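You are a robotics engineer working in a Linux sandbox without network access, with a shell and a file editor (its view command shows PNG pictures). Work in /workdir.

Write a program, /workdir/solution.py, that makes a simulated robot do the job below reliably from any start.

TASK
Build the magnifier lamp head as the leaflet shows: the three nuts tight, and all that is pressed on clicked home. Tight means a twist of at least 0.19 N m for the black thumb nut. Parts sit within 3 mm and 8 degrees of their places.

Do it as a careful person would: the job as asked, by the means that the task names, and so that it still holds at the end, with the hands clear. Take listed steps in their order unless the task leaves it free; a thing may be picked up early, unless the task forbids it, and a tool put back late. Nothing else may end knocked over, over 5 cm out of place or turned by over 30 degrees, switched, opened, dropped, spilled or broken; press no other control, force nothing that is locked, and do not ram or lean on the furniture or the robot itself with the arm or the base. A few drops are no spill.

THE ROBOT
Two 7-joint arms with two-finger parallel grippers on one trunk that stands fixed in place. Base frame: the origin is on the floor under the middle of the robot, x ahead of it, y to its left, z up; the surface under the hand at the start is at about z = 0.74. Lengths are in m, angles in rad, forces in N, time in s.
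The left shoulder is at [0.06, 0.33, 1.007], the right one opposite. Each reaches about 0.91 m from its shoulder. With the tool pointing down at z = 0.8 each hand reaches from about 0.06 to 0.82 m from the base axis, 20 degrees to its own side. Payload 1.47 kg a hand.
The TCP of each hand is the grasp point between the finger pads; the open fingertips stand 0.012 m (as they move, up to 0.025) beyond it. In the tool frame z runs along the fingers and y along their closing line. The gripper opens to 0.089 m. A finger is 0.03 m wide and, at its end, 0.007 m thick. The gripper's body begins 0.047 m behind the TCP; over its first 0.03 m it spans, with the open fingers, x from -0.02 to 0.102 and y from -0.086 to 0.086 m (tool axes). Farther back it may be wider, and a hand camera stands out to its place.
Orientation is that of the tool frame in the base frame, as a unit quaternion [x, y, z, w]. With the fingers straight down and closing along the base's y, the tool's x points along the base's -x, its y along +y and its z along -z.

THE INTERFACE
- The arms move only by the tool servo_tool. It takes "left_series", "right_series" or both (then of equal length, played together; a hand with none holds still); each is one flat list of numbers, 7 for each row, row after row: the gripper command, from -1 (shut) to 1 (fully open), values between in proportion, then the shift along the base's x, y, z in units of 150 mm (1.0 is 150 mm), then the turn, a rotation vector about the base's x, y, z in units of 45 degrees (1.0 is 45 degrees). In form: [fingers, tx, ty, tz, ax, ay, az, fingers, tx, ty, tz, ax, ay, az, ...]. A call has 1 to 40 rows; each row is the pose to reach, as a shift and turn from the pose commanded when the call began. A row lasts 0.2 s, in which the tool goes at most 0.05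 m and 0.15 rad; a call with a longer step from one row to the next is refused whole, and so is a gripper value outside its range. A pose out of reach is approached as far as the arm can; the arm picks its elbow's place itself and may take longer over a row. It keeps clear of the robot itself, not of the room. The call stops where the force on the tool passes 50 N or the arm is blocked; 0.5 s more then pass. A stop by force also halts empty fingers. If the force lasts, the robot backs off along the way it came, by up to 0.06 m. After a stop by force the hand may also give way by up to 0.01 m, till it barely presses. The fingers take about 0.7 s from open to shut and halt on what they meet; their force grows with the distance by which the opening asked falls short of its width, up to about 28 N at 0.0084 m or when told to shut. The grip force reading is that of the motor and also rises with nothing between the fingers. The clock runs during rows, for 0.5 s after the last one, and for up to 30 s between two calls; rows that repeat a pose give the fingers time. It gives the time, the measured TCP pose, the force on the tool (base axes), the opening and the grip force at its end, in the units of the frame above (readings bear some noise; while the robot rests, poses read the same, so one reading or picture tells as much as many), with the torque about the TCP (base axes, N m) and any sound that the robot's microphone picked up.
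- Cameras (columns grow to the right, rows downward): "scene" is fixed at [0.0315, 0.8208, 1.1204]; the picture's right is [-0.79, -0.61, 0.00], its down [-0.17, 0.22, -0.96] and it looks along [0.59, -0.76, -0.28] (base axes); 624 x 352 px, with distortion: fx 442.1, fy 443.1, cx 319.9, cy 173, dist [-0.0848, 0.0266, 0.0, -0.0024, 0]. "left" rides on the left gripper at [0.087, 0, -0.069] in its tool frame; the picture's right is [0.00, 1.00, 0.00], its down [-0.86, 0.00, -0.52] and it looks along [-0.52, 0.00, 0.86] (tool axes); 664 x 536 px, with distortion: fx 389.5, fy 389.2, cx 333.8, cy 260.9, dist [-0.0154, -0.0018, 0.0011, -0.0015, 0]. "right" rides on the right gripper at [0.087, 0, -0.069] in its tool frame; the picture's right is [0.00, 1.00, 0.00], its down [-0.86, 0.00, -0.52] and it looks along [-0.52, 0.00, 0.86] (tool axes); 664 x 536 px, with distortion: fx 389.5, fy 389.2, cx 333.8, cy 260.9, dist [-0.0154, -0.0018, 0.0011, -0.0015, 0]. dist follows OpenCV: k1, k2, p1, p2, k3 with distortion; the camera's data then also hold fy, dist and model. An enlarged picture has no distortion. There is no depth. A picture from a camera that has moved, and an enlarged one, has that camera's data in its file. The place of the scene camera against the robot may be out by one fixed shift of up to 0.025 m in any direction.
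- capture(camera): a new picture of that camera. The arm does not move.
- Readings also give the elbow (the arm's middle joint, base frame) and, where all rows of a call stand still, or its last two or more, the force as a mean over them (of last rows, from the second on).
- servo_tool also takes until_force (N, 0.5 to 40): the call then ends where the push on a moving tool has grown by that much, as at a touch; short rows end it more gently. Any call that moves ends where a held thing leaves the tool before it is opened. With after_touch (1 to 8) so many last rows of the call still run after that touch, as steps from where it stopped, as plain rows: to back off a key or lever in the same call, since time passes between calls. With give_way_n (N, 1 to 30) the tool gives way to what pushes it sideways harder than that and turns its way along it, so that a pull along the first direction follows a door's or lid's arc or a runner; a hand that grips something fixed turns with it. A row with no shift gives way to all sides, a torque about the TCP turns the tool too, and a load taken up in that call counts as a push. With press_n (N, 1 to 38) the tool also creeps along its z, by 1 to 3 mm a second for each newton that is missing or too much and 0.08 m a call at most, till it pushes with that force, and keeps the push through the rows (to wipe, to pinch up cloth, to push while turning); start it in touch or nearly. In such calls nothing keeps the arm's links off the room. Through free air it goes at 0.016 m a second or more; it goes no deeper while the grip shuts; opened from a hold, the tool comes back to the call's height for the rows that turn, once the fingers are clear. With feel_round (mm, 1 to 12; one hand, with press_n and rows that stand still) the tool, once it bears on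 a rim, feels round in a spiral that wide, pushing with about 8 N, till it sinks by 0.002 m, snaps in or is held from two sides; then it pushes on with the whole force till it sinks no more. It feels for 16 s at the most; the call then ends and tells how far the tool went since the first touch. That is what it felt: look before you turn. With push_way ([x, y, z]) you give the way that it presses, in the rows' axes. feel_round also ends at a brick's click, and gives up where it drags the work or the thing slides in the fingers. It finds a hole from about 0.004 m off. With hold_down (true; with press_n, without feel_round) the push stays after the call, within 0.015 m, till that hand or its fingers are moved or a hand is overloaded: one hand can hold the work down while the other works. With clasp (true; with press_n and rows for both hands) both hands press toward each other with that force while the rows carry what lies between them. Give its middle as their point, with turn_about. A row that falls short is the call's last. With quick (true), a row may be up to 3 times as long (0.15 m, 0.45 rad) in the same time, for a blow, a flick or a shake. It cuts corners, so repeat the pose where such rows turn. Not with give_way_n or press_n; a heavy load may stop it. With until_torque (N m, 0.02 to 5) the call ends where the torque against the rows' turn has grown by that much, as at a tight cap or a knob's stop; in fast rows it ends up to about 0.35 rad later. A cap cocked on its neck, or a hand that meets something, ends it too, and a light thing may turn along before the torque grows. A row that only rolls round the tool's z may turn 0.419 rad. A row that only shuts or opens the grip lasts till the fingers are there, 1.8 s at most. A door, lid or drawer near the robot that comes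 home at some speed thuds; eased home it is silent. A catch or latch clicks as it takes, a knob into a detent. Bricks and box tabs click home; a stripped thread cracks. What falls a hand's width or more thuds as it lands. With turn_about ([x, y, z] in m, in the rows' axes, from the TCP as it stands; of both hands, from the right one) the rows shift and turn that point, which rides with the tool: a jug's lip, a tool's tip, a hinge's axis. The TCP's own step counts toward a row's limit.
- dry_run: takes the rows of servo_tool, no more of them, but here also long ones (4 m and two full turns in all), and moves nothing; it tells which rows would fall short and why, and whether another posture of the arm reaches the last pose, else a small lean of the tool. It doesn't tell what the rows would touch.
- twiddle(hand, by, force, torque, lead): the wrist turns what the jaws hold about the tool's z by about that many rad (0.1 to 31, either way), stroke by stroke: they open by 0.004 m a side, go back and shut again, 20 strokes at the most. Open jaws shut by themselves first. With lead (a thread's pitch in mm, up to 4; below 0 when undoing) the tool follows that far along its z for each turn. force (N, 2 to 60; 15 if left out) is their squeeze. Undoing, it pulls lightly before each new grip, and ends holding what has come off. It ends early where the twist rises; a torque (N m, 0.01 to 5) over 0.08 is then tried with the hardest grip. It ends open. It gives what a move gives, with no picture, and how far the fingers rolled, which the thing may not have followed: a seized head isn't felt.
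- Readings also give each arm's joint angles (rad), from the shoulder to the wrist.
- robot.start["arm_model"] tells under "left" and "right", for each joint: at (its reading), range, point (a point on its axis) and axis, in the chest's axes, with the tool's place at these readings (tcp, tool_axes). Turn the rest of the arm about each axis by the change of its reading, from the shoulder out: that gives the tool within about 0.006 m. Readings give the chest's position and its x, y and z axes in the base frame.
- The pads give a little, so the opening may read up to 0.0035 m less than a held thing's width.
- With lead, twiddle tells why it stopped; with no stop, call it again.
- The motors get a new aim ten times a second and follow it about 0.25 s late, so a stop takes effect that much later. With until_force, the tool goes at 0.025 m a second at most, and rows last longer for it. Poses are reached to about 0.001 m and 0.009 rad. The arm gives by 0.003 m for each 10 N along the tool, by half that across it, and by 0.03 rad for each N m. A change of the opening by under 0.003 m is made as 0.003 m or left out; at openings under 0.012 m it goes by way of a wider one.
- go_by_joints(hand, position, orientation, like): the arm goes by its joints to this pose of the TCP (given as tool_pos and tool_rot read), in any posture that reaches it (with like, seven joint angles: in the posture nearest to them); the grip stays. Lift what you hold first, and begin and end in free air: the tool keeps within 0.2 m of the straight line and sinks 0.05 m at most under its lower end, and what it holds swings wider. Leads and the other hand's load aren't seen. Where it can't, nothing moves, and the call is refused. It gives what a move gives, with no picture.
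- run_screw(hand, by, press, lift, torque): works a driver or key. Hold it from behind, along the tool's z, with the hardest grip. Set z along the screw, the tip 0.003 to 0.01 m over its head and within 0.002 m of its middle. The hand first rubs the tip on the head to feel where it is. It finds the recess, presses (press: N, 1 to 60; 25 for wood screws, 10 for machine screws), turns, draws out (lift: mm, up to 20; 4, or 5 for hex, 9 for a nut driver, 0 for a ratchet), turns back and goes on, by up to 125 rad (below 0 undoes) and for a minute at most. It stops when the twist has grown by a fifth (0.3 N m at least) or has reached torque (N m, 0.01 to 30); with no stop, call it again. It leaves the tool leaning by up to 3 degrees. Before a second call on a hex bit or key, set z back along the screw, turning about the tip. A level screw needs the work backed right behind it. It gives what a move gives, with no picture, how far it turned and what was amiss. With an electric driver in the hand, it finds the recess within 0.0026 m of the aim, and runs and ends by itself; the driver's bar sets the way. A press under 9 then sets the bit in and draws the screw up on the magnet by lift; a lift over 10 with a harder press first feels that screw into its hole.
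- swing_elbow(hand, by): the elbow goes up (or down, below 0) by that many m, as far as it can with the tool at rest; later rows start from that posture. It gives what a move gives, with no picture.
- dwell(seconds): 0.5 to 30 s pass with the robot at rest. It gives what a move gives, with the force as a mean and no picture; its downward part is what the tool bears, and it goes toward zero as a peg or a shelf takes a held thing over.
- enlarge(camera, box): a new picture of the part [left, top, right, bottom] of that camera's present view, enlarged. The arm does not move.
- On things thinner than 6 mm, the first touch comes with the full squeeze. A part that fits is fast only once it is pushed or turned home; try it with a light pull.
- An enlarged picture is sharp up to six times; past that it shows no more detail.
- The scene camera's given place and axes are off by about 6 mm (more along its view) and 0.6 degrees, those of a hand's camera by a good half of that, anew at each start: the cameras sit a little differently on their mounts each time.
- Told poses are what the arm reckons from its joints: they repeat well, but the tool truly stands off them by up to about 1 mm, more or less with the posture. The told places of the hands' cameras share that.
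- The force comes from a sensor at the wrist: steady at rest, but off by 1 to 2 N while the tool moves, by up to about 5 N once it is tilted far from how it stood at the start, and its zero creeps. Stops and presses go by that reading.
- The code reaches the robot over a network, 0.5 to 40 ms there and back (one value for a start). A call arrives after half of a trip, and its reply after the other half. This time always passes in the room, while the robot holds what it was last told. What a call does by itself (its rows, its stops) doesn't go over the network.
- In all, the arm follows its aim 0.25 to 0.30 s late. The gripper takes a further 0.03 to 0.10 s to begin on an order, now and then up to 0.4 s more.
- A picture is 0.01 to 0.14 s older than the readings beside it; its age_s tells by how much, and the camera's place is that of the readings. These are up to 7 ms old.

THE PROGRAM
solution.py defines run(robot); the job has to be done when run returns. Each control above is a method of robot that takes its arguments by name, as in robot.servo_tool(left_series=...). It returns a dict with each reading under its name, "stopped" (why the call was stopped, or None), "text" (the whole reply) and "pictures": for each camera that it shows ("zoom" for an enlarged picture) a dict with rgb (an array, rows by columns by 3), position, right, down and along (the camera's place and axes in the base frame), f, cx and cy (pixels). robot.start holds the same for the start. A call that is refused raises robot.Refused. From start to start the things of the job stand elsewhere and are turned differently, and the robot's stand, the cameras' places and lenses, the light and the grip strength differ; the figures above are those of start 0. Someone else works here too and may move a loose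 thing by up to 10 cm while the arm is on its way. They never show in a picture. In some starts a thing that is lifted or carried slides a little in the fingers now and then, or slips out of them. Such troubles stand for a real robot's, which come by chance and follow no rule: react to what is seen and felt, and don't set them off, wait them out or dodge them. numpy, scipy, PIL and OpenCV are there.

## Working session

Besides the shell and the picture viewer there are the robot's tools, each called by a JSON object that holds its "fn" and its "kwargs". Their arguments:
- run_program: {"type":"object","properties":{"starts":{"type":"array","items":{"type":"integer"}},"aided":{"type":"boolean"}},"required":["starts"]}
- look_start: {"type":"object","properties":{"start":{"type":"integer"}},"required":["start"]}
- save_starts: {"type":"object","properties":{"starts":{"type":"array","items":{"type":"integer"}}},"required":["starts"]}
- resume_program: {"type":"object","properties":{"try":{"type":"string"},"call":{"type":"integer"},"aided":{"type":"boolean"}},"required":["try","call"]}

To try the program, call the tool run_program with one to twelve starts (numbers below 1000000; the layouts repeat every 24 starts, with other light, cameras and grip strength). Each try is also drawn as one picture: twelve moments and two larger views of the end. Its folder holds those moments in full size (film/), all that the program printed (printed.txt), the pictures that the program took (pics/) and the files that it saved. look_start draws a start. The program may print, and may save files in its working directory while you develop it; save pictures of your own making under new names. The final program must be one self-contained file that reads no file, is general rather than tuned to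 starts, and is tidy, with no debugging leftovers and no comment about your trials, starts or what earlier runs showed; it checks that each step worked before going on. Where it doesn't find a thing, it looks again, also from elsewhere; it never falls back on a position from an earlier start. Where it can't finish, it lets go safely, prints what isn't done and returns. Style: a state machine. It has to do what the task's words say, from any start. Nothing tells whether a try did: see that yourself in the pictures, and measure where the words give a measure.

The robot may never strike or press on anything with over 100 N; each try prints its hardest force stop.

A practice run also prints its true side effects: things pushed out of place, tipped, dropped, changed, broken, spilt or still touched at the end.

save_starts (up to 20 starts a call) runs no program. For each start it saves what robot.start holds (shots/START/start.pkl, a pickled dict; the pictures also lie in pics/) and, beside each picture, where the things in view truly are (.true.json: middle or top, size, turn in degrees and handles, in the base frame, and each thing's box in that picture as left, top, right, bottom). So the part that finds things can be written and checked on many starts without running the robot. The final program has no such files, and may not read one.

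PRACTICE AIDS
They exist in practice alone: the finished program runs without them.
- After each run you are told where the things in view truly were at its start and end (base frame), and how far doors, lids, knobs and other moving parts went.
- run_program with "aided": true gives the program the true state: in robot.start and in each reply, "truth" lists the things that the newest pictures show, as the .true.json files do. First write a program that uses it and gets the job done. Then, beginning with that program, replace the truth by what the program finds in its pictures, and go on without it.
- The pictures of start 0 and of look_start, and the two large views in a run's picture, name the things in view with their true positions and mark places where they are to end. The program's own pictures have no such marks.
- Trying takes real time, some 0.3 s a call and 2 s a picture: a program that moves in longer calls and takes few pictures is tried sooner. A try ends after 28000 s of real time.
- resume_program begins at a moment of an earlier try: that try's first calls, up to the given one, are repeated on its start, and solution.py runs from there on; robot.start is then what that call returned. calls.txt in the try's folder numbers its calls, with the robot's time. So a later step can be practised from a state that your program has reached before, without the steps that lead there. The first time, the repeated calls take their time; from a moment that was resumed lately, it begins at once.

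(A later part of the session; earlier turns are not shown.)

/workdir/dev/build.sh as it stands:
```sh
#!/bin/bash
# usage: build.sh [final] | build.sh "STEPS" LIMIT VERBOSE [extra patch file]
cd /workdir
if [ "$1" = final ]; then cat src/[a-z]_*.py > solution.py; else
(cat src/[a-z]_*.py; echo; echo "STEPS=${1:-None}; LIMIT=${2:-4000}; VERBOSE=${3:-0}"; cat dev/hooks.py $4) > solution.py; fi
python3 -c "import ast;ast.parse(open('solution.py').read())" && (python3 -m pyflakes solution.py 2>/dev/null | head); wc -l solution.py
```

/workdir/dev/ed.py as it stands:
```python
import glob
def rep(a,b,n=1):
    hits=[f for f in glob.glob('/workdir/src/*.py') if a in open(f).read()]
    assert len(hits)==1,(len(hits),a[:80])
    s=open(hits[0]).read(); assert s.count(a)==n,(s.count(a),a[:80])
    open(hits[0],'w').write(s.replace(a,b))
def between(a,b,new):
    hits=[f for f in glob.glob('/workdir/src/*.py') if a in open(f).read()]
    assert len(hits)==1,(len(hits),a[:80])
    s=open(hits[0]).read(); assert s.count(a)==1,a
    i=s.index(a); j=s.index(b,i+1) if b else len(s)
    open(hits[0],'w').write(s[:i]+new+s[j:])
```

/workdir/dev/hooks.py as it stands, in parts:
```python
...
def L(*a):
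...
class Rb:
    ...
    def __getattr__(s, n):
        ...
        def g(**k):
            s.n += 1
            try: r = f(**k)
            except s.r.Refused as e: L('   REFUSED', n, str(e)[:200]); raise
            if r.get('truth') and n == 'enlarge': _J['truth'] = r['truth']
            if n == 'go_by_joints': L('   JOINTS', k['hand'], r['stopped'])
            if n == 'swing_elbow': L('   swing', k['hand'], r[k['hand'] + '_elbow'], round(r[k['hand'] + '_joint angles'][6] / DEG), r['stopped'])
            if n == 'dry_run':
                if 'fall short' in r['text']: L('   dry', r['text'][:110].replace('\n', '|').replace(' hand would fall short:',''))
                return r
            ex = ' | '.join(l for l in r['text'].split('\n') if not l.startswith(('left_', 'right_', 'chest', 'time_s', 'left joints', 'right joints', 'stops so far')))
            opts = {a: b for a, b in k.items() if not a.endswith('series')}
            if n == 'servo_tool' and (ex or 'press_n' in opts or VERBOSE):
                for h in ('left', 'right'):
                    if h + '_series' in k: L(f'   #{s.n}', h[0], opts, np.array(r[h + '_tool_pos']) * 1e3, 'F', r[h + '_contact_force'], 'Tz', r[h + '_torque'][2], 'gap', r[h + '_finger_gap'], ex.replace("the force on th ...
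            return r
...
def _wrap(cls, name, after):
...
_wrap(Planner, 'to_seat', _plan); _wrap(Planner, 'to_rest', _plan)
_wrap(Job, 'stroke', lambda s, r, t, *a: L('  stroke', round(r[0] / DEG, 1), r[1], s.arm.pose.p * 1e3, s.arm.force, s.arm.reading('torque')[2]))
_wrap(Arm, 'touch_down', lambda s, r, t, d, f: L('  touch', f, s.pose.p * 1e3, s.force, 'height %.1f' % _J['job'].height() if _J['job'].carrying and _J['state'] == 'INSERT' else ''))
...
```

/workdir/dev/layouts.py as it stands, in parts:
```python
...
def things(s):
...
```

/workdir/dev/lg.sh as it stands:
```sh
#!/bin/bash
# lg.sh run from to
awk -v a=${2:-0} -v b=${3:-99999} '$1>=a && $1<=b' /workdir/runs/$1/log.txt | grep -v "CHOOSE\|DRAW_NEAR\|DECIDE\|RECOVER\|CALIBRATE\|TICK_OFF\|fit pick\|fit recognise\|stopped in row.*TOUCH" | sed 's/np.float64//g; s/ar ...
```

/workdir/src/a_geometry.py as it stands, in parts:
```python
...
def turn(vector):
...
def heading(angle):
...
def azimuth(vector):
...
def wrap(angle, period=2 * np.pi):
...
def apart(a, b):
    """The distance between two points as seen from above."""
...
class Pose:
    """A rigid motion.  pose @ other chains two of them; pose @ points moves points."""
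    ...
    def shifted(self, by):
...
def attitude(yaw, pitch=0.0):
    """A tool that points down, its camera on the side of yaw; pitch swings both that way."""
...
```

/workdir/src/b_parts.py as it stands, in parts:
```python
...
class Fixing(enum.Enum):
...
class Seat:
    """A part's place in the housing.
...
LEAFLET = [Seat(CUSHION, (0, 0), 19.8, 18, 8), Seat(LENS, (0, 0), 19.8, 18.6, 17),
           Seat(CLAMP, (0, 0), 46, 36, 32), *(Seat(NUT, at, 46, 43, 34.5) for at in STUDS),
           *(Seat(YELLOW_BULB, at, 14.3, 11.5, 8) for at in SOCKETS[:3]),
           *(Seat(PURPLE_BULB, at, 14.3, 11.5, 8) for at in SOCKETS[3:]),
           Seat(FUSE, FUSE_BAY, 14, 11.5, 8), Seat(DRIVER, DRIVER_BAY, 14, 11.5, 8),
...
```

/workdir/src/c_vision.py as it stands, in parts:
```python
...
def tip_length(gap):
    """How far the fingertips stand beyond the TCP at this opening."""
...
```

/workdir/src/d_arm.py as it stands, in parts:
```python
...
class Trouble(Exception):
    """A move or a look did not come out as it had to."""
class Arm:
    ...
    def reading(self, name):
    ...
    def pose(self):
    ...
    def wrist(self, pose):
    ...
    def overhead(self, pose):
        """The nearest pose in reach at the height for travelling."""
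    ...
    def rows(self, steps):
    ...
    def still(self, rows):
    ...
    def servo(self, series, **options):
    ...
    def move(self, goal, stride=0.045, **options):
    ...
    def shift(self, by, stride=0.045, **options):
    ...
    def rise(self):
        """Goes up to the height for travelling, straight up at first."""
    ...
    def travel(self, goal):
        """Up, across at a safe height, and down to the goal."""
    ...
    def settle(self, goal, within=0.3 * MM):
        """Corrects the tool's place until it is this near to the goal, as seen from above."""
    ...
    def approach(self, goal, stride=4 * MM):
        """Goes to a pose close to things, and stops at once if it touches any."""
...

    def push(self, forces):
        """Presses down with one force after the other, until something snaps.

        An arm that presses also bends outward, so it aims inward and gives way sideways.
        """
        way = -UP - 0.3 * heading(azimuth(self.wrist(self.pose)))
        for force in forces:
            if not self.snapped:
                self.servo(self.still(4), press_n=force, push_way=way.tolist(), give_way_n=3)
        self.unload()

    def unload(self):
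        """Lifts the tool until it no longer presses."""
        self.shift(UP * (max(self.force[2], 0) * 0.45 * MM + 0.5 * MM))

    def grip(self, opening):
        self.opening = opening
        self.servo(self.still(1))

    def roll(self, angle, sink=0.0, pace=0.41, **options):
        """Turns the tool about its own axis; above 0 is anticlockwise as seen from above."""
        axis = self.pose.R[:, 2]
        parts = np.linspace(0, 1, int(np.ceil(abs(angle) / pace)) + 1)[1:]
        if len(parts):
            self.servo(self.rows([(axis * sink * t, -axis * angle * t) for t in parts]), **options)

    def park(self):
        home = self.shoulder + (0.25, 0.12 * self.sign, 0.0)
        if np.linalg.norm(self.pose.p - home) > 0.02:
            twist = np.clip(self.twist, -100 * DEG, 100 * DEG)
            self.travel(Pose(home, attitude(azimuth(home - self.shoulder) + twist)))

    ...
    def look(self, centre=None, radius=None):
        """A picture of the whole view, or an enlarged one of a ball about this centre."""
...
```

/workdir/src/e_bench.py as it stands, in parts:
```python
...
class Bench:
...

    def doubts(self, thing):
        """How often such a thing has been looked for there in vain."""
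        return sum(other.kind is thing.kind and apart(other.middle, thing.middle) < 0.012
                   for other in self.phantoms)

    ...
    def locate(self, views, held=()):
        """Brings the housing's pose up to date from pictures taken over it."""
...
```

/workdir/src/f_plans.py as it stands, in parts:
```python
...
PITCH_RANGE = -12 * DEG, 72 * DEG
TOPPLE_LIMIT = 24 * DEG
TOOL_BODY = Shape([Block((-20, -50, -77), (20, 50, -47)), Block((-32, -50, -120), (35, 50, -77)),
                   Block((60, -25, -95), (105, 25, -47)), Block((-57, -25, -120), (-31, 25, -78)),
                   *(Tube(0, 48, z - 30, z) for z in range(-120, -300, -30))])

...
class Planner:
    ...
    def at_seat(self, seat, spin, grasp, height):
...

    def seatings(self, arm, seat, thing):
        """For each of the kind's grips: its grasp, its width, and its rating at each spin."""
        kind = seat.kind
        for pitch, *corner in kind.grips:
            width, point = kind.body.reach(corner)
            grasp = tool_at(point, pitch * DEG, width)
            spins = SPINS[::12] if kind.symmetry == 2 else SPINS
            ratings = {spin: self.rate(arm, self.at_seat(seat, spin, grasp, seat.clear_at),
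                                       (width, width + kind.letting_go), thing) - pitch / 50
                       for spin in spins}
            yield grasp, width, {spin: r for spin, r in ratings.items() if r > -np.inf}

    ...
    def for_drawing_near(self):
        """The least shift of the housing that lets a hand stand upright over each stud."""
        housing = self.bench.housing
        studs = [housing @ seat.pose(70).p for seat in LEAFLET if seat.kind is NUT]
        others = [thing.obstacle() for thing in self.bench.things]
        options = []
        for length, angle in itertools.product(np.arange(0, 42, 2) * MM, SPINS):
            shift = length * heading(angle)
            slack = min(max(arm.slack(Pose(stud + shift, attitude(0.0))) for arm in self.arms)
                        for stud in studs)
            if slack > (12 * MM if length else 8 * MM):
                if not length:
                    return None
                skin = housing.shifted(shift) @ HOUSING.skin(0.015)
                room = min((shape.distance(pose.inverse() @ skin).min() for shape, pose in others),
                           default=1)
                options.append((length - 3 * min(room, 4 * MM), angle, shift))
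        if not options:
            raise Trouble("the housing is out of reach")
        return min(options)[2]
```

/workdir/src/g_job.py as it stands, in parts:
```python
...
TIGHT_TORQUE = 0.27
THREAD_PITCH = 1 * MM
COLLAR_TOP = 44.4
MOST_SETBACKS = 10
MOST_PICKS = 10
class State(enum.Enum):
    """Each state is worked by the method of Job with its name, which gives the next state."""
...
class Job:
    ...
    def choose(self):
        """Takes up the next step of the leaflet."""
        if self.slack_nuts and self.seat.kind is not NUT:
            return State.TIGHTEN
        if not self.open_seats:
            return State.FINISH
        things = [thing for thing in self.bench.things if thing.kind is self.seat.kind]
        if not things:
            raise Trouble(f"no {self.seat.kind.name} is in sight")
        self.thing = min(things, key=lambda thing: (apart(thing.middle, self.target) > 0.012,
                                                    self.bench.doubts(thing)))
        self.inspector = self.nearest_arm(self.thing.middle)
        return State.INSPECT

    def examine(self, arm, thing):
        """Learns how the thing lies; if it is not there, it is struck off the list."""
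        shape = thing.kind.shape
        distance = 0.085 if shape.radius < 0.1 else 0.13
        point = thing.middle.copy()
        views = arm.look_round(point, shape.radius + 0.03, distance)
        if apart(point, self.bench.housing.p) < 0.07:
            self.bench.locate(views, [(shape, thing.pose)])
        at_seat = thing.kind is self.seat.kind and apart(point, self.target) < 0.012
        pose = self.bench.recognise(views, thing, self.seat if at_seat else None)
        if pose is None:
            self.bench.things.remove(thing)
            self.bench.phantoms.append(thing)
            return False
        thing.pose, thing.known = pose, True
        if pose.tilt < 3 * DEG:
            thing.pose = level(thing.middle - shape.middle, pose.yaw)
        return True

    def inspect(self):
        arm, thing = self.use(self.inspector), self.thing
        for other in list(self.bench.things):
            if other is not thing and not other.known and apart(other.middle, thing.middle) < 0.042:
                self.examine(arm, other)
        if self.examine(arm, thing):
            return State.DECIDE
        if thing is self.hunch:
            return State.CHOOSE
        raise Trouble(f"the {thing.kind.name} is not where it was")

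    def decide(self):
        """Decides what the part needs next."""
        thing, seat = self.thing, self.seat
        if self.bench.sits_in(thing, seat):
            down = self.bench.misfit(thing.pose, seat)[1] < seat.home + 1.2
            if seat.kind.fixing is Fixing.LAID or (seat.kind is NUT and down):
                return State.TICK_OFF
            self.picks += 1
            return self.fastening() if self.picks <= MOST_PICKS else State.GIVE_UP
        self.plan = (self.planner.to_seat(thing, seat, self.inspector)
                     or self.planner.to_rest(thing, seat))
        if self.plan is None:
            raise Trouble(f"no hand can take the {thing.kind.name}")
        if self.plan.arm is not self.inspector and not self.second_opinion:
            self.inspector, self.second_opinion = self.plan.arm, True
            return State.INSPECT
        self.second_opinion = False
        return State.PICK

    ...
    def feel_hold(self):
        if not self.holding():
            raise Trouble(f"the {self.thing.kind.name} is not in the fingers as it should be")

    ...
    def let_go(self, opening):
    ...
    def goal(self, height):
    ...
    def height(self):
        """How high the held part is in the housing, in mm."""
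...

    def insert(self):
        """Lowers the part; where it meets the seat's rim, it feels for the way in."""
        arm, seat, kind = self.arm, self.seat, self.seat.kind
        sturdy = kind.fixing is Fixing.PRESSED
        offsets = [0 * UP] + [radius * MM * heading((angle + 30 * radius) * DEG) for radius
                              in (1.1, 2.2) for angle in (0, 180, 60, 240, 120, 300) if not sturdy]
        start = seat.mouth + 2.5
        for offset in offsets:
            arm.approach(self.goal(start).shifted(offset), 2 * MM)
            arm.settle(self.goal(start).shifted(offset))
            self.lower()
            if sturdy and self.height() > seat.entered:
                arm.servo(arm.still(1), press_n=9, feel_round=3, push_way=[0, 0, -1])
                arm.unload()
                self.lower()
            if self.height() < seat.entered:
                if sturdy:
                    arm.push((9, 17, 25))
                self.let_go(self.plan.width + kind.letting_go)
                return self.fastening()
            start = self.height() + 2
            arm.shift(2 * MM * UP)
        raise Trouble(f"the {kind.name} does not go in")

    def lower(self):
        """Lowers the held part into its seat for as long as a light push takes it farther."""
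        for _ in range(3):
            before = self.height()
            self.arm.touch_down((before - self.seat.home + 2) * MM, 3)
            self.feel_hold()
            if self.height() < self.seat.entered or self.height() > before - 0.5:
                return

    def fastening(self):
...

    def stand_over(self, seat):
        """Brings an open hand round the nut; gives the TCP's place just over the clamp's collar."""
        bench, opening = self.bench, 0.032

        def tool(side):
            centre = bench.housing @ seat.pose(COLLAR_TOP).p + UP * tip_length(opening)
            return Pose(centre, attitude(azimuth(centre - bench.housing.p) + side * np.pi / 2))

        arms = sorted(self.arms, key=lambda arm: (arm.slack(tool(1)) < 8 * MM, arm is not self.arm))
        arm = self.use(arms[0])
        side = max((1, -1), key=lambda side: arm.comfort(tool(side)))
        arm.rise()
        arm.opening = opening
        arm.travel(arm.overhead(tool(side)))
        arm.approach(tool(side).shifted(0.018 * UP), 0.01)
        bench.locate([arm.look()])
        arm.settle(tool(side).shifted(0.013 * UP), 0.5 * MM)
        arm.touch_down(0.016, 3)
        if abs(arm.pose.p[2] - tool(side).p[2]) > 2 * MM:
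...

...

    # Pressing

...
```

```bash
cd /workdir; cat > /tmp/e.py <<'EOF'
exec(open('/workdir/dev/ed.py').read())
between('    def push(self, forces):','    def grip(self',
'''    def push(self, forces):
        """Presses down with one force after the other until something snaps, and then eases off."""
        for force in forces:
            if not self.snapped:
                self.servo(self.still(4), press_n=force, push_way=self.push_way().tolist(),
                           give_way_n=3)
        self.unload()

    def push_way(self):
        """An arm that presses also bends outward, so it has to aim inward."""
        return -UP - 0.3 * heading(azimuth(self.wrist(self.pose)))

    def unload(self):
        """Backs off until the tool barely presses."""
        for _ in range(3):
            if self.force[2] > 3:
                self.shift(-self.push_way() * self.force[2] * 0.4 * MM)

''')
between('    def roll(self, angle','    def park(self',
'''    def roll(self, angle, pace=0.41, **options):
        """Turns the tool about its own axis; above 0 is anticlockwise as seen from above."""
        parts = np.linspace(0, 1, int(np.ceil(abs(angle) / pace)) + 1)[1:]
        self.servo(self.rows([(0 * UP, -self.pose.R[:, 2] * angle * t) for t in parts]), **options)

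''')
between('    def insert(self):','    def lower(self',
'''    def insert(self):
        """Lowers the part; where it meets the seat's rim, it tries again a little to the side."""
        arm, seat, kind = self.arm, self.seat, self.seat.kind
        offsets = [0 * UP] + [radius * MM * heading((angle + 30 * radius) * DEG)
                              for radius in (1.1, 2.2) for angle in (0, 180, 60, 240, 120, 300)]
        start = seat.mouth + 2.5
        for offset in offsets:
            arm.approach(self.goal(start).shifted(offset), 2 * MM)
            arm.settle(self.goal(start).shifted(offset))
            self.lower()
            if kind.fixing is Fixing.PRESSED:
                arm.push((9, 17))
                if self.height() < seat.entered:
                    arm.push((24, 31))
            if arm.snapped or self.height() < seat.entered:
                self.let_go(self.plan.width + kind.letting_go)
                return self.fastening()
            start = self.height() + 2
            arm.shift(2 * MM * UP)
        raise Trouble(f"the {kind.name} does not go in")

''')
between('    def stand_over(self, seat):','    # Pressing',
'''    def stand_at(self, seat):
        """Brings an open hand round the nut; gives the tool's yaw there, from the stud's outward way."""
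        def comfort(arm, flip):
            return min(arm.comfort(self.planner.at_nut(seat, flip, end * STROKE / 2))
                       for end in (1, -1)) + 0.1 * (arm is self.arm)

        arm, flip = max(itertools.product(self.arms, (0, np.pi)), key=lambda pair: comfort(*pair))
        self.arm.rise()
        self.use(arm).opening = NUT_OPENING
        arm.travel(arm.overhead(self.planner.at_nut(seat, flip)))
        self.bench.locate([arm.look()])
        arm.approach(self.planner.at_nut(seat, flip).shifted(0.02 * UP), 0.01)
        self.bench.locate([arm.look()])
        arm.settle(self.planner.at_nut(seat, flip).shifted(0.02 * UP), 0.5 * MM)
        arm.approach(self.planner.at_nut(seat, flip))
        return flip

    def stroke(self, seat, flip, torque, pace):
        """Turns the nut clockwise once; gives how far, and whether the torque ended the turn."""
        arm, start = self.arm, self.planner.at_nut(seat, flip, STROKE / 2)
        arm.move(start)
        arm.settle(start, 0.5 * MM)
        arm.grip(0.0)
        if abs(arm.gap - NUT_WIDTH) > 2 * MM:
            raise Trouble("the fingers do not hold the nut")
        axis = (self.bench.housing @ seat.pose().p - start.p) * (1, 1, 0)
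        arm.roll(-STROKE, pace, turn_about=axis.tolist(), until_torque=torque)
        result = wrap(start.yaw - arm.pose.yaw), arm.stopped is not None and arm.gap > 0.02
        arm.grip(NUT_OPENING)
        return result

    def run_down(self):
        """Turns the nut down its stud until it meets the clamp."""
        seat = self.seat
        flip = self.stand_at(seat)
        for count in range(1, 50):
            if self.stroke(seat, flip, RUN_DOWN_TORQUE, 0.14)[1]:
                break
            if count % 8 == 0:
                self.bench.locate([self.arm.look()])
        self.thing.pose = self.bench.housing @ seat.pose()
        self.inspector = self.arm
        return State.INSPECT

    def tighten(self):
        """Turns a nut on until it bears the torque without giving way."""
        seat = self.slack_nuts[0]
        flip = self.stand_at(seat)
        for _ in range(20):
            turned, stopped = self.stroke(seat, flip, TIGHT_TORQUE, 0.04)
            if stopped and turned < 8 * DEG:
                self.arm.rise()
                self.slack_nuts.pop(0)
                return State.CHOOSE
        raise Trouble("a nut does not get tight")

''')
rep('''THREAD_PITCH = 1 * MM
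COLLAR_TOP = 44.4
''','''NUT_OPENING = 30 * MM
''')
rep('''TOPPLE_LIMIT = 24 * DEG
''','''TOPPLE_LIMIT = 24 * DEG
NUT_WIDTH = 24 * MM
STROKE = 64 * DEG
''')
rep('''    def seatings(self, arm, seat, thing):
''','''    def at_nut(self, seat, flip, swing=0.0):
        """The tool's pose round a nut, outward of it so that the fingers swing past the collar."""
        grasp = Pose((10 * MM, 0, tip_length(NUT_WIDTH)), attitude(flip))
        return self.at_seat(seat, azimuth(seat.at) + swing, grasp, seat.home + 6.3)

    def seatings(self, arm, seat, thing):
''')
rep('''studs = [housing @ seat.pose(70).p for seat in LEAFLET if seat.kind is NUT]''',
    '''studs = [self.at_nut(seat, 0.0).p for seat in LEAFLET if seat.kind is NUT]''')
rep('''        housing = self.bench.housing
        studs''','''        studs''')
rep('''                skin = housing.shifted(shift) @''','''                skin = self.bench.housing.shifted(shift) @''')
rep("Seat(NUT, at, 46, 43, 34.5)","Seat(NUT, at, 46, 43, 35.2)")
rep("seat.home + 1.2\n","seat.home + 1.5\n")
rep("YELLOW_BULB, at, 14.3, 11.5, 8","YELLOW_BULB, at, 16, 14.7, 8")
rep("PURPLE_BULB, at, 14.3, 11.5, 8","PURPLE_BULB, at, 16, 14.7, 8")
rep('''        if self.slack_nuts and self.seat.kind is not NUT:
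''','''        if self.slack_nuts and not any(seat.kind is NUT for seat in self.open_seats):
''')
rep('''        if pose is None:
            self.bench.things.remove(thing)
''','''        if pose is None or self.bench.has_twin(thing, pose @ shape.middle):
            self.bench.things.remove(thing)
''')
between('    def inspect(self):','    def decide(self',
'''    def inspect(self):
        arm, thing = self.use(self.inspector), self.thing
        if not self.examine(arm, thing):
            if thing is self.hunch:
                return State.CHOOSE
            raise Trouble(f"the {thing.kind.name} is not where it was")
        for other in self.bench.unknown_neighbours(thing):
            self.examine(arm, other)
        return State.DECIDE

''')
rep('''    def doubts(self, thing):
''','''    def has_twin(self, thing, middle):
        """Whether the part at this place is on the list already."""
        return any(other is not thing and other.kind is thing.kind and other.known
                   and apart(other.middle, middle) < 5 * MM for other in self.things)

    def unknown_neighbours(self, thing):
        """The things that may be in the way of the fingers at this one, if it is a loose one."""
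        return [other for other in self.things if not other.known
                and apart(other.middle, thing.middle) < 0.042 and thing.pose.p[2] < MAT_Z + 0.03]

    def doubts(self, thing):
''')
rep('''raise Trouble(f"the {self.thing.kind.name} is not in the fingers as it should be")''',
    '''raise Trouble(f"the fingers hold {self.arm.gap / MM:.1f} mm, not the "
                          f"{self.thing.kind.name}")''')
EOF
python3 /tmp/e.py; python3 - <<'EOF'
s=open('/workdir/dev/hooks.py').read()
s=s.replace("_wrap(Job, 'stroke', lambda s, r, t, *a: L('  stroke', round(r[0] / DEG, 1), r[1], s.arm.pose.p * 1e3, s.arm.force, s.arm.reading('torque')[2]))",
"""_roll = Arm.roll
def _r(s, angle, *a, **k):
    y, F0, T0 = s.pose.yaw, s.force, s.reading('torque')[2]
    _roll(s, angle, *a, **k)
    if 'until_torque' in k: L('  stroke', round(wrap(y - s.pose.yaw) / DEG, 1), s.pose.p * 1e3, F0, T0, s.force, s.reading('torque')[2], s.gap, 'STOP' if s.stopped else '')
Arm.roll = _r
_wrap(Arm, 'push', lambda s, r, t, f: L('  pushed', f, s.pose.p * 1e3, s.force, s.snapped, 'height %.1f' % _J['job'].height() if _J['job'].carrying else ''))""")
s=s.replace("opts = {a: b for a, b in k.items() if not a.endswith('series')}","opts = {a: b for a, b in k.items() if not a.endswith('series') and a not in ('push_way', 'give_way_n', 'turn_about')}")
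open('/workdir/dev/hooks.py','w').write(s)
EOF
dev/build.sh "{0:[0,1,2,3,4,5],2:[6,7,8,9,10,11],4:[12,13,14,15,16]}" 4000 0
```

```text
2316 solution.py
```

{"fn": "run_program", "kwargs": {"starts": [0,2,4], "aided": true}}

```text
start 0: the program ran to its end; ended at 1541 s after 1286 calls; force stops 0; side effects: lamp nut1 is still touched; picture: runs/027_start0/film.png
truly, at the start (base frame, m): cushion ring middle [0.712, -0.314, 0.754], turned -44.0 degrees; magnifier lens middle [0.526, -0.309, 0.757], turned 35.0 degrees; clamp ring middle [0.741, -0.133, 0.756], turned -90.0 degrees; black thumb nut middle [0.473, 0.191, 0.752], turned 92.0 degrees; black thumb nut middle [0.467, -0.019, 0.747], turned 45.0 degrees; black thumb nut middle [0.567, -0.191, 0.757], turned -98.0 degrees; yellow bulb unit middle [0.539, 0.197, 0.759], turned -90.0 degrees; yellow bulb unit middle [0.626, 0.469, 0.749], turned -40.0 degrees; yellow bulb unit middle [0.502, 0.287, 0.759], turned 111.0 degrees; purple bulb unit middle [0.489, 0.345, 0.759], turned -44.0 degrees; purple bulb unit middle [0.509, 0.425, 0.759], turned 92.0 degrees; purple bulb unit middle [0.552, 0.475, 0.749], turned -154.0 degrees; lamp driver middle [0.612, -0.116, 0.76], turned 119.0 degrees; red plug-in fuse middle [0.669, -0.23, 0.755], turned -161.0 degrees; neck hood middle [0.769, 0.137, 0.768], turned -90.0 degrees; dimmer knob middle [0.769, -0.021, 0.758], turned -90.0 degrees
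truly, at the end (base frame, m): cushion ring middle [0.605, 0.058, 0.763], turned -12.0 degrees; magnifier lens middle [0.603, 0.058, 0.776], turned 62.0 degrees; clamp ring middle [0.616, 0.058, 0.792], turned -89.0 degrees; black thumb nut middle [0.674, 0.306, 0.757], turned -37.0 degrees; black thumb nut middle [0.31, -0.45, 0.981], turned -14.0 degrees; black thumb nut middle [0.665, 0.058, 0.79], turned 155.0 degrees; yellow bulb unit middle [0.539, 0.197, 0.759], turned -90.0 degrees; yellow bulb unit middle [0.626, 0.469, 0.749], turned -40.0 degrees; yellow bulb unit middle [0.502, 0.287, 0.759], turned 111.0 degrees; purple bulb unit middle [0.489, 0.345, 0.759], turned -44.0 degrees; purple bulb unit middle [0.509, 0.425, 0.759], turned 92.0 degrees; purple bulb unit middle [0.552, 0.475, 0.749], turned -154.0 degrees; lamp driver middle [0.612, -0.116, 0.76], turned 119.0 degrees; red plug-in fuse middle [0.669, -0.23, 0.755], turned -161.0 degrees; neck hood middle [0.769, 0.137, 0.768], turned -90.0 degrees; dimmer knob middle [0.769, -0.021, 0.758], turned -90.0 degrees
PICK: the right hand did not get where it was sent
INSERT: the thumb nut does not go in
INSERT: the thumb nut does not go in
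open 2 slack 1
time 1541.4 calls 1286 views 137

start 2: the program ran to its end; ended at 950 s after 781 calls; force stops 0; side effects: none; picture: runs/027_start2/film.png
truly, at the start (base frame, m): cushion ring middle [0.746, -0.273, 0.754], turned -90.0 degrees; magnifier lens middle [0.601, -0.279, 0.757], turned 58.0 degrees; clamp ring middle [0.741, -0.133, 0.756], turned -90.0 degrees; black thumb nut middle [0.471, -0.248, 0.752], turned -90.0 degrees; black thumb nut middle [0.531, -0.143, 0.757], turned -90.0 degrees; black thumb nut middle [0.502, -0.185, 0.757], turned -54.0 degrees; yellow bulb unit middle [0.567, 0.191, 0.759], turned -72.0 degrees; yellow bulb unit middle [0.495, 0.474, 0.749], turned 31.0 degrees; yellow bulb unit middle [0.468, 0.436, 0.749], turned 89.0 degrees; purple bulb unit middle [0.466, 0.089, 0.749], turned 167.0 degrees; purple bulb unit middle [0.537, 0.467, 0.749], turned 92.0 degrees; purple bulb unit middle [0.521, 0.388, 0.759], turned 19.0 degrees; lamp driver middle [0.828, -0.268, 0.756], turned 121.0 degrees; red plug-in fuse middle [0.498, -0.301, 0.755], turned 154.0 degrees; neck hood middle [0.769, 0.137, 0.768], turned -90.0 degrees; dimmer knob middle [0.769, -0.021, 0.758], turned -90.0 degrees
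truly, at the end (base frame, m): cushion ring middle [0.746, -0.273, 0.754], turned -90.0 degrees; clamp ring middle [0.741, -0.133, 0.756], turned -90.0 degrees; black thumb nut middle [0.531, -0.143, 0.757], turned -90.0 degrees; black thumb nut middle [0.502, -0.185, 0.757], turned -54.0 degrees; yellow bulb unit middle [0.599, -0.023, 0.767], turned -86.0 degrees; yellow bulb unit middle [0.671, 0.103, 0.767], turned -49.0 degrees; purple bulb unit middle [0.598, 0.145, 0.767], turned -132.0 degrees; purple bulb unit middle [0.532, 0.431, 0.759], turned 71.0 degrees; purple bulb unit middle [0.671, 0.019, 0.767], turned -14.0 degrees; lamp driver middle [0.828, -0.268, 0.756], turned 120.0 degrees; neck hood middle [0.769, 0.137, 0.768], turned -90.0 degrees; dimmer knob middle [0.769, -0.021, 0.758], turned -90.0 degrees; diffuser ring middle [0.725, 0.411, 0.759], turned 173.0 degrees; blue plug middle [0.58, -0.539, 0.746], turned 90.0 degrees; blue plug middle [0.58, -0.581, 0.746], turned 90.0 degrees; yellow plug middle [0.58, -0.624, 0.746], turned 90.0 degrees
open 1 slack 0
time 949.8 calls 781 views 112

start 4: the program ran to its end; ended at 668 s after 496 calls; force stops 0; side effects: lamp knob is still touched; picture: runs/027_start4/film.png
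truly, at the start (base frame, m): cushion ring middle [0.74, -0.235, 0.754], turned 90.0 degrees; magnifier lens middle [0.621, -0.223, 0.757], turned -90.0 degrees; clamp ring middle [0.741, -0.083, 0.756], turned -90.0 degrees; black thumb nut middle [0.561, -0.04, 0.757], turned -86.0 degrees; black thumb nut middle [0.569, -0.305, 0.749], turned 17.0 degrees; black thumb nut middle [0.606, -0.126, 0.757], turned -21.0 degrees; yellow bulb unit middle [0.539, 0.247, 0.759], turned -90.0 degrees; yellow bulb unit middle [0.647, 0.504, 0.759], turned -136.0 degrees; yellow bulb unit middle [0.488, 0.237, 0.759], turned 155.0 degrees; purple bulb unit middle [0.473, 0.334, 0.749], turned 47.0 degrees; purple bulb unit middle [0.496, 0.463, 0.759], turned -162.0 degrees; purple bulb unit middle [0.489, 0.375, 0.759], turned -97.0 degrees; lamp driver middle [0.466, -0.096, 0.75], turned 80.0 degrees; red plug-in fuse middle [0.537, -0.099, 0.755], turned -1.0 degrees; neck hood middle [0.769, 0.187, 0.768], turned -90.0 degrees; dimmer knob middle [0.474, 0.099, 0.752], turned -12.0 degrees
truly, at the end (base frame, m): cushion ring middle [0.74, -0.235, 0.754], turned 90.0 degrees; magnifier lens middle [0.621, -0.223, 0.757], turned -90.0 degrees; clamp ring middle [0.741, -0.083, 0.756], turned -90.0 degrees; black thumb nut middle [0.561, -0.04, 0.757], turned -86.0 degrees; black thumb nut middle [0.569, -0.305, 0.749], turned 17.0 degrees; black thumb nut middle [0.606, -0.126, 0.757], turned -21.0 degrees; yellow bulb unit middle [0.539, 0.247, 0.759], turned -90.0 degrees; yellow bulb unit middle [0.647, 0.504, 0.759], turned -136.0 degrees; yellow bulb unit middle [0.488, 0.237, 0.759], turned 155.0 degrees; purple bulb unit middle [0.473, 0.334, 0.749],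 turned 47.0 degrees; purple bulb unit middle [0.496, 0.463, 0.759], turned -162.0 degrees; purple bulb unit middle [0.489, 0.375, 0.759], turned -97.0 degrees; lamp driver middle [0.737, 0.107, 0.769], turned 90.0 degrees; red plug-in fuse middle [0.769, 0.107, 0.768], turned -89.0 degrees; neck hood middle [0.749, 0.107, 0.777], turned -90.0 degrees; dimmer knob middle [0.304, -0.446, 0.984], turned -62.0 degrees
ALIGN: the housing is not in sight
ALIGN: the housing is not in sight
open 2 slack 0
time 667.5 calls 496 views 92
```

```bash
cd /workdir; dev/lg.sh 027_start0 240 1541 170 | grep -v "swing\|dry\|stock\|fit see\|plan\|INSPECT" | cut -c1-150 | awk '!/stroke/ || ++n<5 || n%4==0 || /STOP/' | head -90
```

```text
 247.9 fit locate [46, 47, 48] 889/923 moved [ 0.2 -0.1 0.1] [-0. 0.1 0. ] at [606. 58. 750.2]
 247.9 recognise magnifier lens [46, 47, 48] (([605.7, 58.7, 774.6]), 0.1, (0.4)) was [606.5 58.1 775. ] TRUE [606. 58. 774.] T0 y62.0 0.1s
 257.1 recognise clamp ring [49, 50, 51] (([ 731.2, -132. , 756.5]), 0.1, (-0.0)) was [ 731.2 -132.1 755.9] TRUE [ 741. -133. 756.] T0 y-90.0 0.1s
 257.1 PICK clamp ring #215 r tw 108/115 e 1.12
 272.9 #229 r {} [ 691.4 -142.4 862.2] F [-0.3, 0.0, 0.2] Tz 0.0 gap 0.0 stopped in row 4 (right hand): the held thing left the tool; the commanded po
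 274.4 TROUBLE the right hand did not get where it was sent
 274.4 SURVEY clamp ring #229 r tw 83/88 e 1.18
 341.4 fit locate [62, 63, 64] 1181/1261 moved [-0. -0.2 -0.2] [-0.1 0.1 0. ] at [605.9 57.2 750. ]
 341.4 recognise clamp ring [62, 63, 64] None was [605.9 57.4 788.5] TRUE [ 728. -134. 756.] T0 y-89.0 2.4s
 360.1 recognise clamp ring [65, 66, 67] (([ 717.7, -133.5, 756.7]), 0.0, (0.6)) was [ 717.6 -133.5 756.5] TRUE [ 728. -134. 756.] T0 y-89.0 0.1s
 360.1 PICK clamp ring #281 r tw 101/115 e 1.13
 380.5 ALIGN clamp ring #296 r tw 83/89 e 1.19
 383.0 fit locate [69] 344/360 moved [ 0.2 0.9 -0.2] [ 0. 0. -0.1] at [606. 58.1 749.8]
 385.8 fit locate [71] 271/278 moved [ 0. -0.1 0.4] [0. 0. 0.] at [606. 58. 750.2]
 385.8 INSERT clamp ring #303 r tw 60/68 e 1.20
 396.1 touch 3 [566.1 47.7 811.7] [-0.3 0.5 0.4] height 32.3
 406.1 fit locate [72, 73, 74] 1212/1305 moved [ 0.1 -0.1 -0.1] [-0. 0.1 0. ] at [606.1 57.9 750.1]
 406.1 recognise clamp ring [72, 73, 74] (([605.4, 58.3, 788.6]), 0.1, (0.0)) was [605.9 57.9 788.7] TRUE [615. 57. 788.] T0 y-90.0 0.5s
 415.5 recognise thumb nut [75, 76, 77] (([ 566.9, -189.9, 757.2]), 0.2, (-1.9)) was [ 565.5 -192.1 755. ] TRUE [ 567. -191. 757.] T0 y-98.0 0.9s
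 415.5 PICK thumb nut #334 r tw 111/114 e 1.27
 432.7 SET_DOWN thumb nut #346 r tw 71/72 e 1.27
 441.6 touch 2.5 [512.8 -87.5 779.5] [-0.3 0.2 0.5] 
 453.4 recognise thumb nut [79, 80, 81] (([513.1, -87.8, 757. ]), 0.1, (-1.9)) was [512.9 -87.6 757.1] TRUE [513. -89. 757.] T0 y-80.0 0.9s
 473.1 recognise thumb nut [82, 83, 84] (([513. , -88.7, 757.3]), 0.1, (-1.9)) was [513.1 -87.8 757. ] TRUE [513. -89. 757.] T0 y-80.0 1.0s
 473.1 PICK thumb nut #380 l tw 103/115 e 1.21
 504.2 ALIGN thumb nut #404 l tw -35/-34 e 1.22
 507.7 fit locate [86] 359/439 moved [-0.3 -0.7 -0.1] [0. 0.1 0.1] at [605.8 57.3 750. ]
 511.2 fit locate [88] 303/353 moved [-0.1 -0.3 0.1] [ 0. 0.1 -0. ] at [605.7 56.9 750.2]
 511.2 INSERT thumb nut #411 l tw -39/-36 e 1.17
 518.2 touch 3 [665.8 57.5 823.7] [0.6 0. 0.6] height 40.8
 519.1 RUN_DOWN thumb nut #418 l tw -38/-35 e 1.17
 523.4 fit locate [89] 319/367 moved [0.2 0.2 0.2] [-0. -0. 0.1] at [605.8 57.1 750.4]
 526.0 fit locate [90] 299/330 moved [-0. 0.2 -0.1] [-0. -0. -0.] at [605.8 57.4 750.2]
 537.9 stroke 64.0 [674.6 51.8 816.5] [ 0.6 -0.1 0.4] -0.03 [ 1.1 -1.9 0.8] 0.01 0.0248 
 545.1 stroke 64.1 [674.4 52. 816.3] [-0.8 1.4 1.1] 0.0 [2.1 0.2 0.6] -0.03 0.0248 
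 557.7 stroke 64.1 [674.4 52. 816.7] [-0.1 -0.7 1.1] 0.01 [ 1.2 -1.4 0.7] -0.01 0.0244 
 566.6 stroke 64.4 [674.1 52.2 816.1] [0.5 0.1 0.6] -0.03 [ 2.5 -0.1 0.6] -0.04 0.024 
 597.4 stroke 63.7 [674.8 52. 816.7] [ 1. -0.6 0.7] 0.0 [ 0.9 -1.5 0.6] -0.02 0.024 
 599.3 fit locate [91] 278/319 moved [-0.3 -0. 0. ] [0. 0. 0.1] at [605.5 57.3 750.3]
 635.2 stroke 64.1 [674.1 52.5 817. ] [ 0. -0.4 1.7] -0.02 [-2.2 1.4 1.3] 0.0 0.0244 
 665.1 stroke 64.0 [673.8 52.6 816.2] [-0.3 0.8 1. ] -0.02 [-0.5 1.2 0.9] -0.04 0.0248 
 667.0 fit locate [92] 282/325 moved [-0.3 0.1 -0.3] [0. 0. 0.] at [605.2 57.4 750. ]
 696.2 stroke 64.0 [674.1 52.8 816.3] [0. 1. 1.] -0.02 [-1. 2.2 1. ] -0.05 0.0248 
 727.2 stroke 64.1 [673.9 52.5 816.5] [0.5 0.6 0.8] -0.02 [2. 1.2 0.6] -0.01 0.0248 
 729.1 fit locate [93] 280/325 moved [0. 0.2 0.1] [0. 0. 0.1] at [605.2 57.6 750. ]
 766.2 stroke 64.1 [674.1 53. 816. ] [0.5 0.2 0.4] -0.02 [0.7 0.2 0.7] -0.04 0.0248 
 800.4 stroke 64.0 [673.5 53.5 816.4] [-0.5 1.1 1.1] -0.03 [-0.4 2.8 0.7] -0.01 0.0248 
 802.4 fit locate [94] 280/326 moved [0.1 0.3 0.1] [0. 0. 0.2] at [605.4 57.9 750.1]
 834.3 stroke 64.0 [673.8 53.3 817. ] [0.3 0.4 0.7] -0.01 [-1.1 2.4 0.8] -0.01 0.0244 
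 875.7 stroke 64.0 [673.7 53.6 816.6] [-0.1 0.4 0.5] -0.03 [0.2 1.5 0.6] 0.0 0.024 
 877.7 fit locate [95] 280/324 moved [-0.4 -0.2 -0. ] [0. 0. 0.1] at [605. 57.7 750. ]
 890.0 #703 l {'until_torque': 0.1} [674.8 56.9 815.7] F [-0.8, 1.9, 0.2] Tz -0.06 gap 0.0248 stopped in row 7 (left hand): the torque grew by the amo
 892.7 stroke 43.9 [674.8 56.9 815.7] [-0.5 0.6 0.7] -0.02 [-0.8 1.9 0.2] -0.06 0.0248 STOP
 904.7 fit locate [96, 97, 98] 397/441 moved [0.3 0.3 0.2] [-0. -0. -0.] at [605.3 58. 750.3]
 904.7 recognise thumb nut [96, 97, 98] (([665.3, 58.6, 790.6]), 0.4, (0.8)) was [665. 58.4 792.2] TRUE [665. 58. 790.] T0 y153.0 1.0s
 914.5 recognise thumb nut [99, 100, 101] (([472.9, 191.2, 751.8]), 89.9, (93.2)) was [474. 191.9 755. ] TRUE [473. 191. 752.] T90 y92.0 0.7s
 919.9 PICK thumb nut #733 l tw 111/100 e 1.26
 942.9 SET_DOWN thumb nut #750 l tw 21/21 e 1.30
 953.5 touch 2.5 [674.1 302.8 779.3] [-0.1 0.5 0.7] 
 964.9 recognise thumb nut [103, 104, 105] (([673.9, 307.7, 761.9]), 90.7, (-0.6)) was [674.1 307. 762. ] TRUE [674. 307. 762.] T90 y180.0 0.7s
 964.9 PICK thumb nut #769 l tw -110/-115 e 1.22
 980.7 SET_DOWN thumb nut #781 l tw -88/-90 e 1.22
 995.6 touch 2.5 [659.5 311.3 781.8] [0. 0.2 0.4] 
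 1012.5 recognise thumb nut [107, 108, 109] (([670.6, 308.2, 757.1]), 0.9, (2.0)) was [673.8 307.4 759. ] TRUE [671. 308. 757.] T0 y-34.0 0.7s
 1012.5 PICK thumb nut #801 l tw 100/114 e 1.20
 1038.3 ALIGN thumb nut #821 l tw -15/-11 e 1.22
 1040.9 fit locate [111] 260/282 moved [-0.1 0. -0. ] [-0. -0. -0.] at [605.2 58. 750.3]
 1043.5 fit locate [113] 199/231 moved [ 0.2 -0. -0.2] [-0. -0. -0.] at [605.4 57.9 750. ]
 1043.5 INSERT thumb nut #828 l tw -8/-7 e 1.25
 1053.4 touch 3 [574.3 110. 828.9] [-0.1 0.6 0.7] height 46.1
 1055.6 touch 3 [574.4 110. 828.7] [0.2 0.3 1.4] height 45.9
 1071.0 touch 3 [575.7 110.7 828.6] [-0.3 0.3 0.3] height 45.8
 1073.1 touch 3 [575.7 110.6 828.6] [-0.2 0.3 0.6] height 45.8
 1087.1 touch 3 [573.7 109.3 828.6] [0.4 0.2 1.1] height 45.8
 1089.3 touch 3 [573.6 109.7 828.5] [-0.1 0.3 1.1] height 45.7
 1101.5 touch 3 [574.7 111.1 828.1] [ 0.2 -0.1 0.7] height 45.3
 1103.7 touch 3 [574.2 111.4 828.3] [ 0.4 -0.4 1.1] height 45.5
 1119.5 touch 3 [574.8 109. 828.5] [-0.1 0.8 1.4] height 45.7
 1121.6 touch 3 [574.8 108.9 828.4] [0. 0.7 1.5] height 45.6
 1138.0 touch 3 [574. 110.5 828.2] [0.1 0. 1.3] height 45.4
 1140.3 touch 3 [574.2 110.5 828.1] [0.3 0.6 1.3] height 45.3
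 1154.2 touch 3 [575.6 109.7 828.7] [0.1 0.5 0.3] height 46.0
 1156.3 touch 3 [575.6 109.7 828.7] [0. 0.4 0.2] height 46.0
 1161.4 touch 3 [575.7 112.3 829.5] [0. 0.4 0.2] height 46.7
 1163.5 touch 3 [576. 112.1 829.5] [-0.1 0.5 0. ] height 46.7
 1179.3 touch 3 [573.7 108.3 828.9] [1. 1.4 0.2] height 46.1
 1181.4 touch 3 [573.7 108.3 829. ] [ 0.2 0.7 -0.1] height 46.2
 1186.6 touch 3 [573.7 111.7 828.8] [ 0.9 -1. 0.7] height 46.0
 1188.8 touch 3 [573.7 111.6 828.8] [ 1. -1.2 0.8] height 46.0
 1204.7 touch 3 [575.2 108.7 828.8] [0. 0.6 0.5] height 46.0
```

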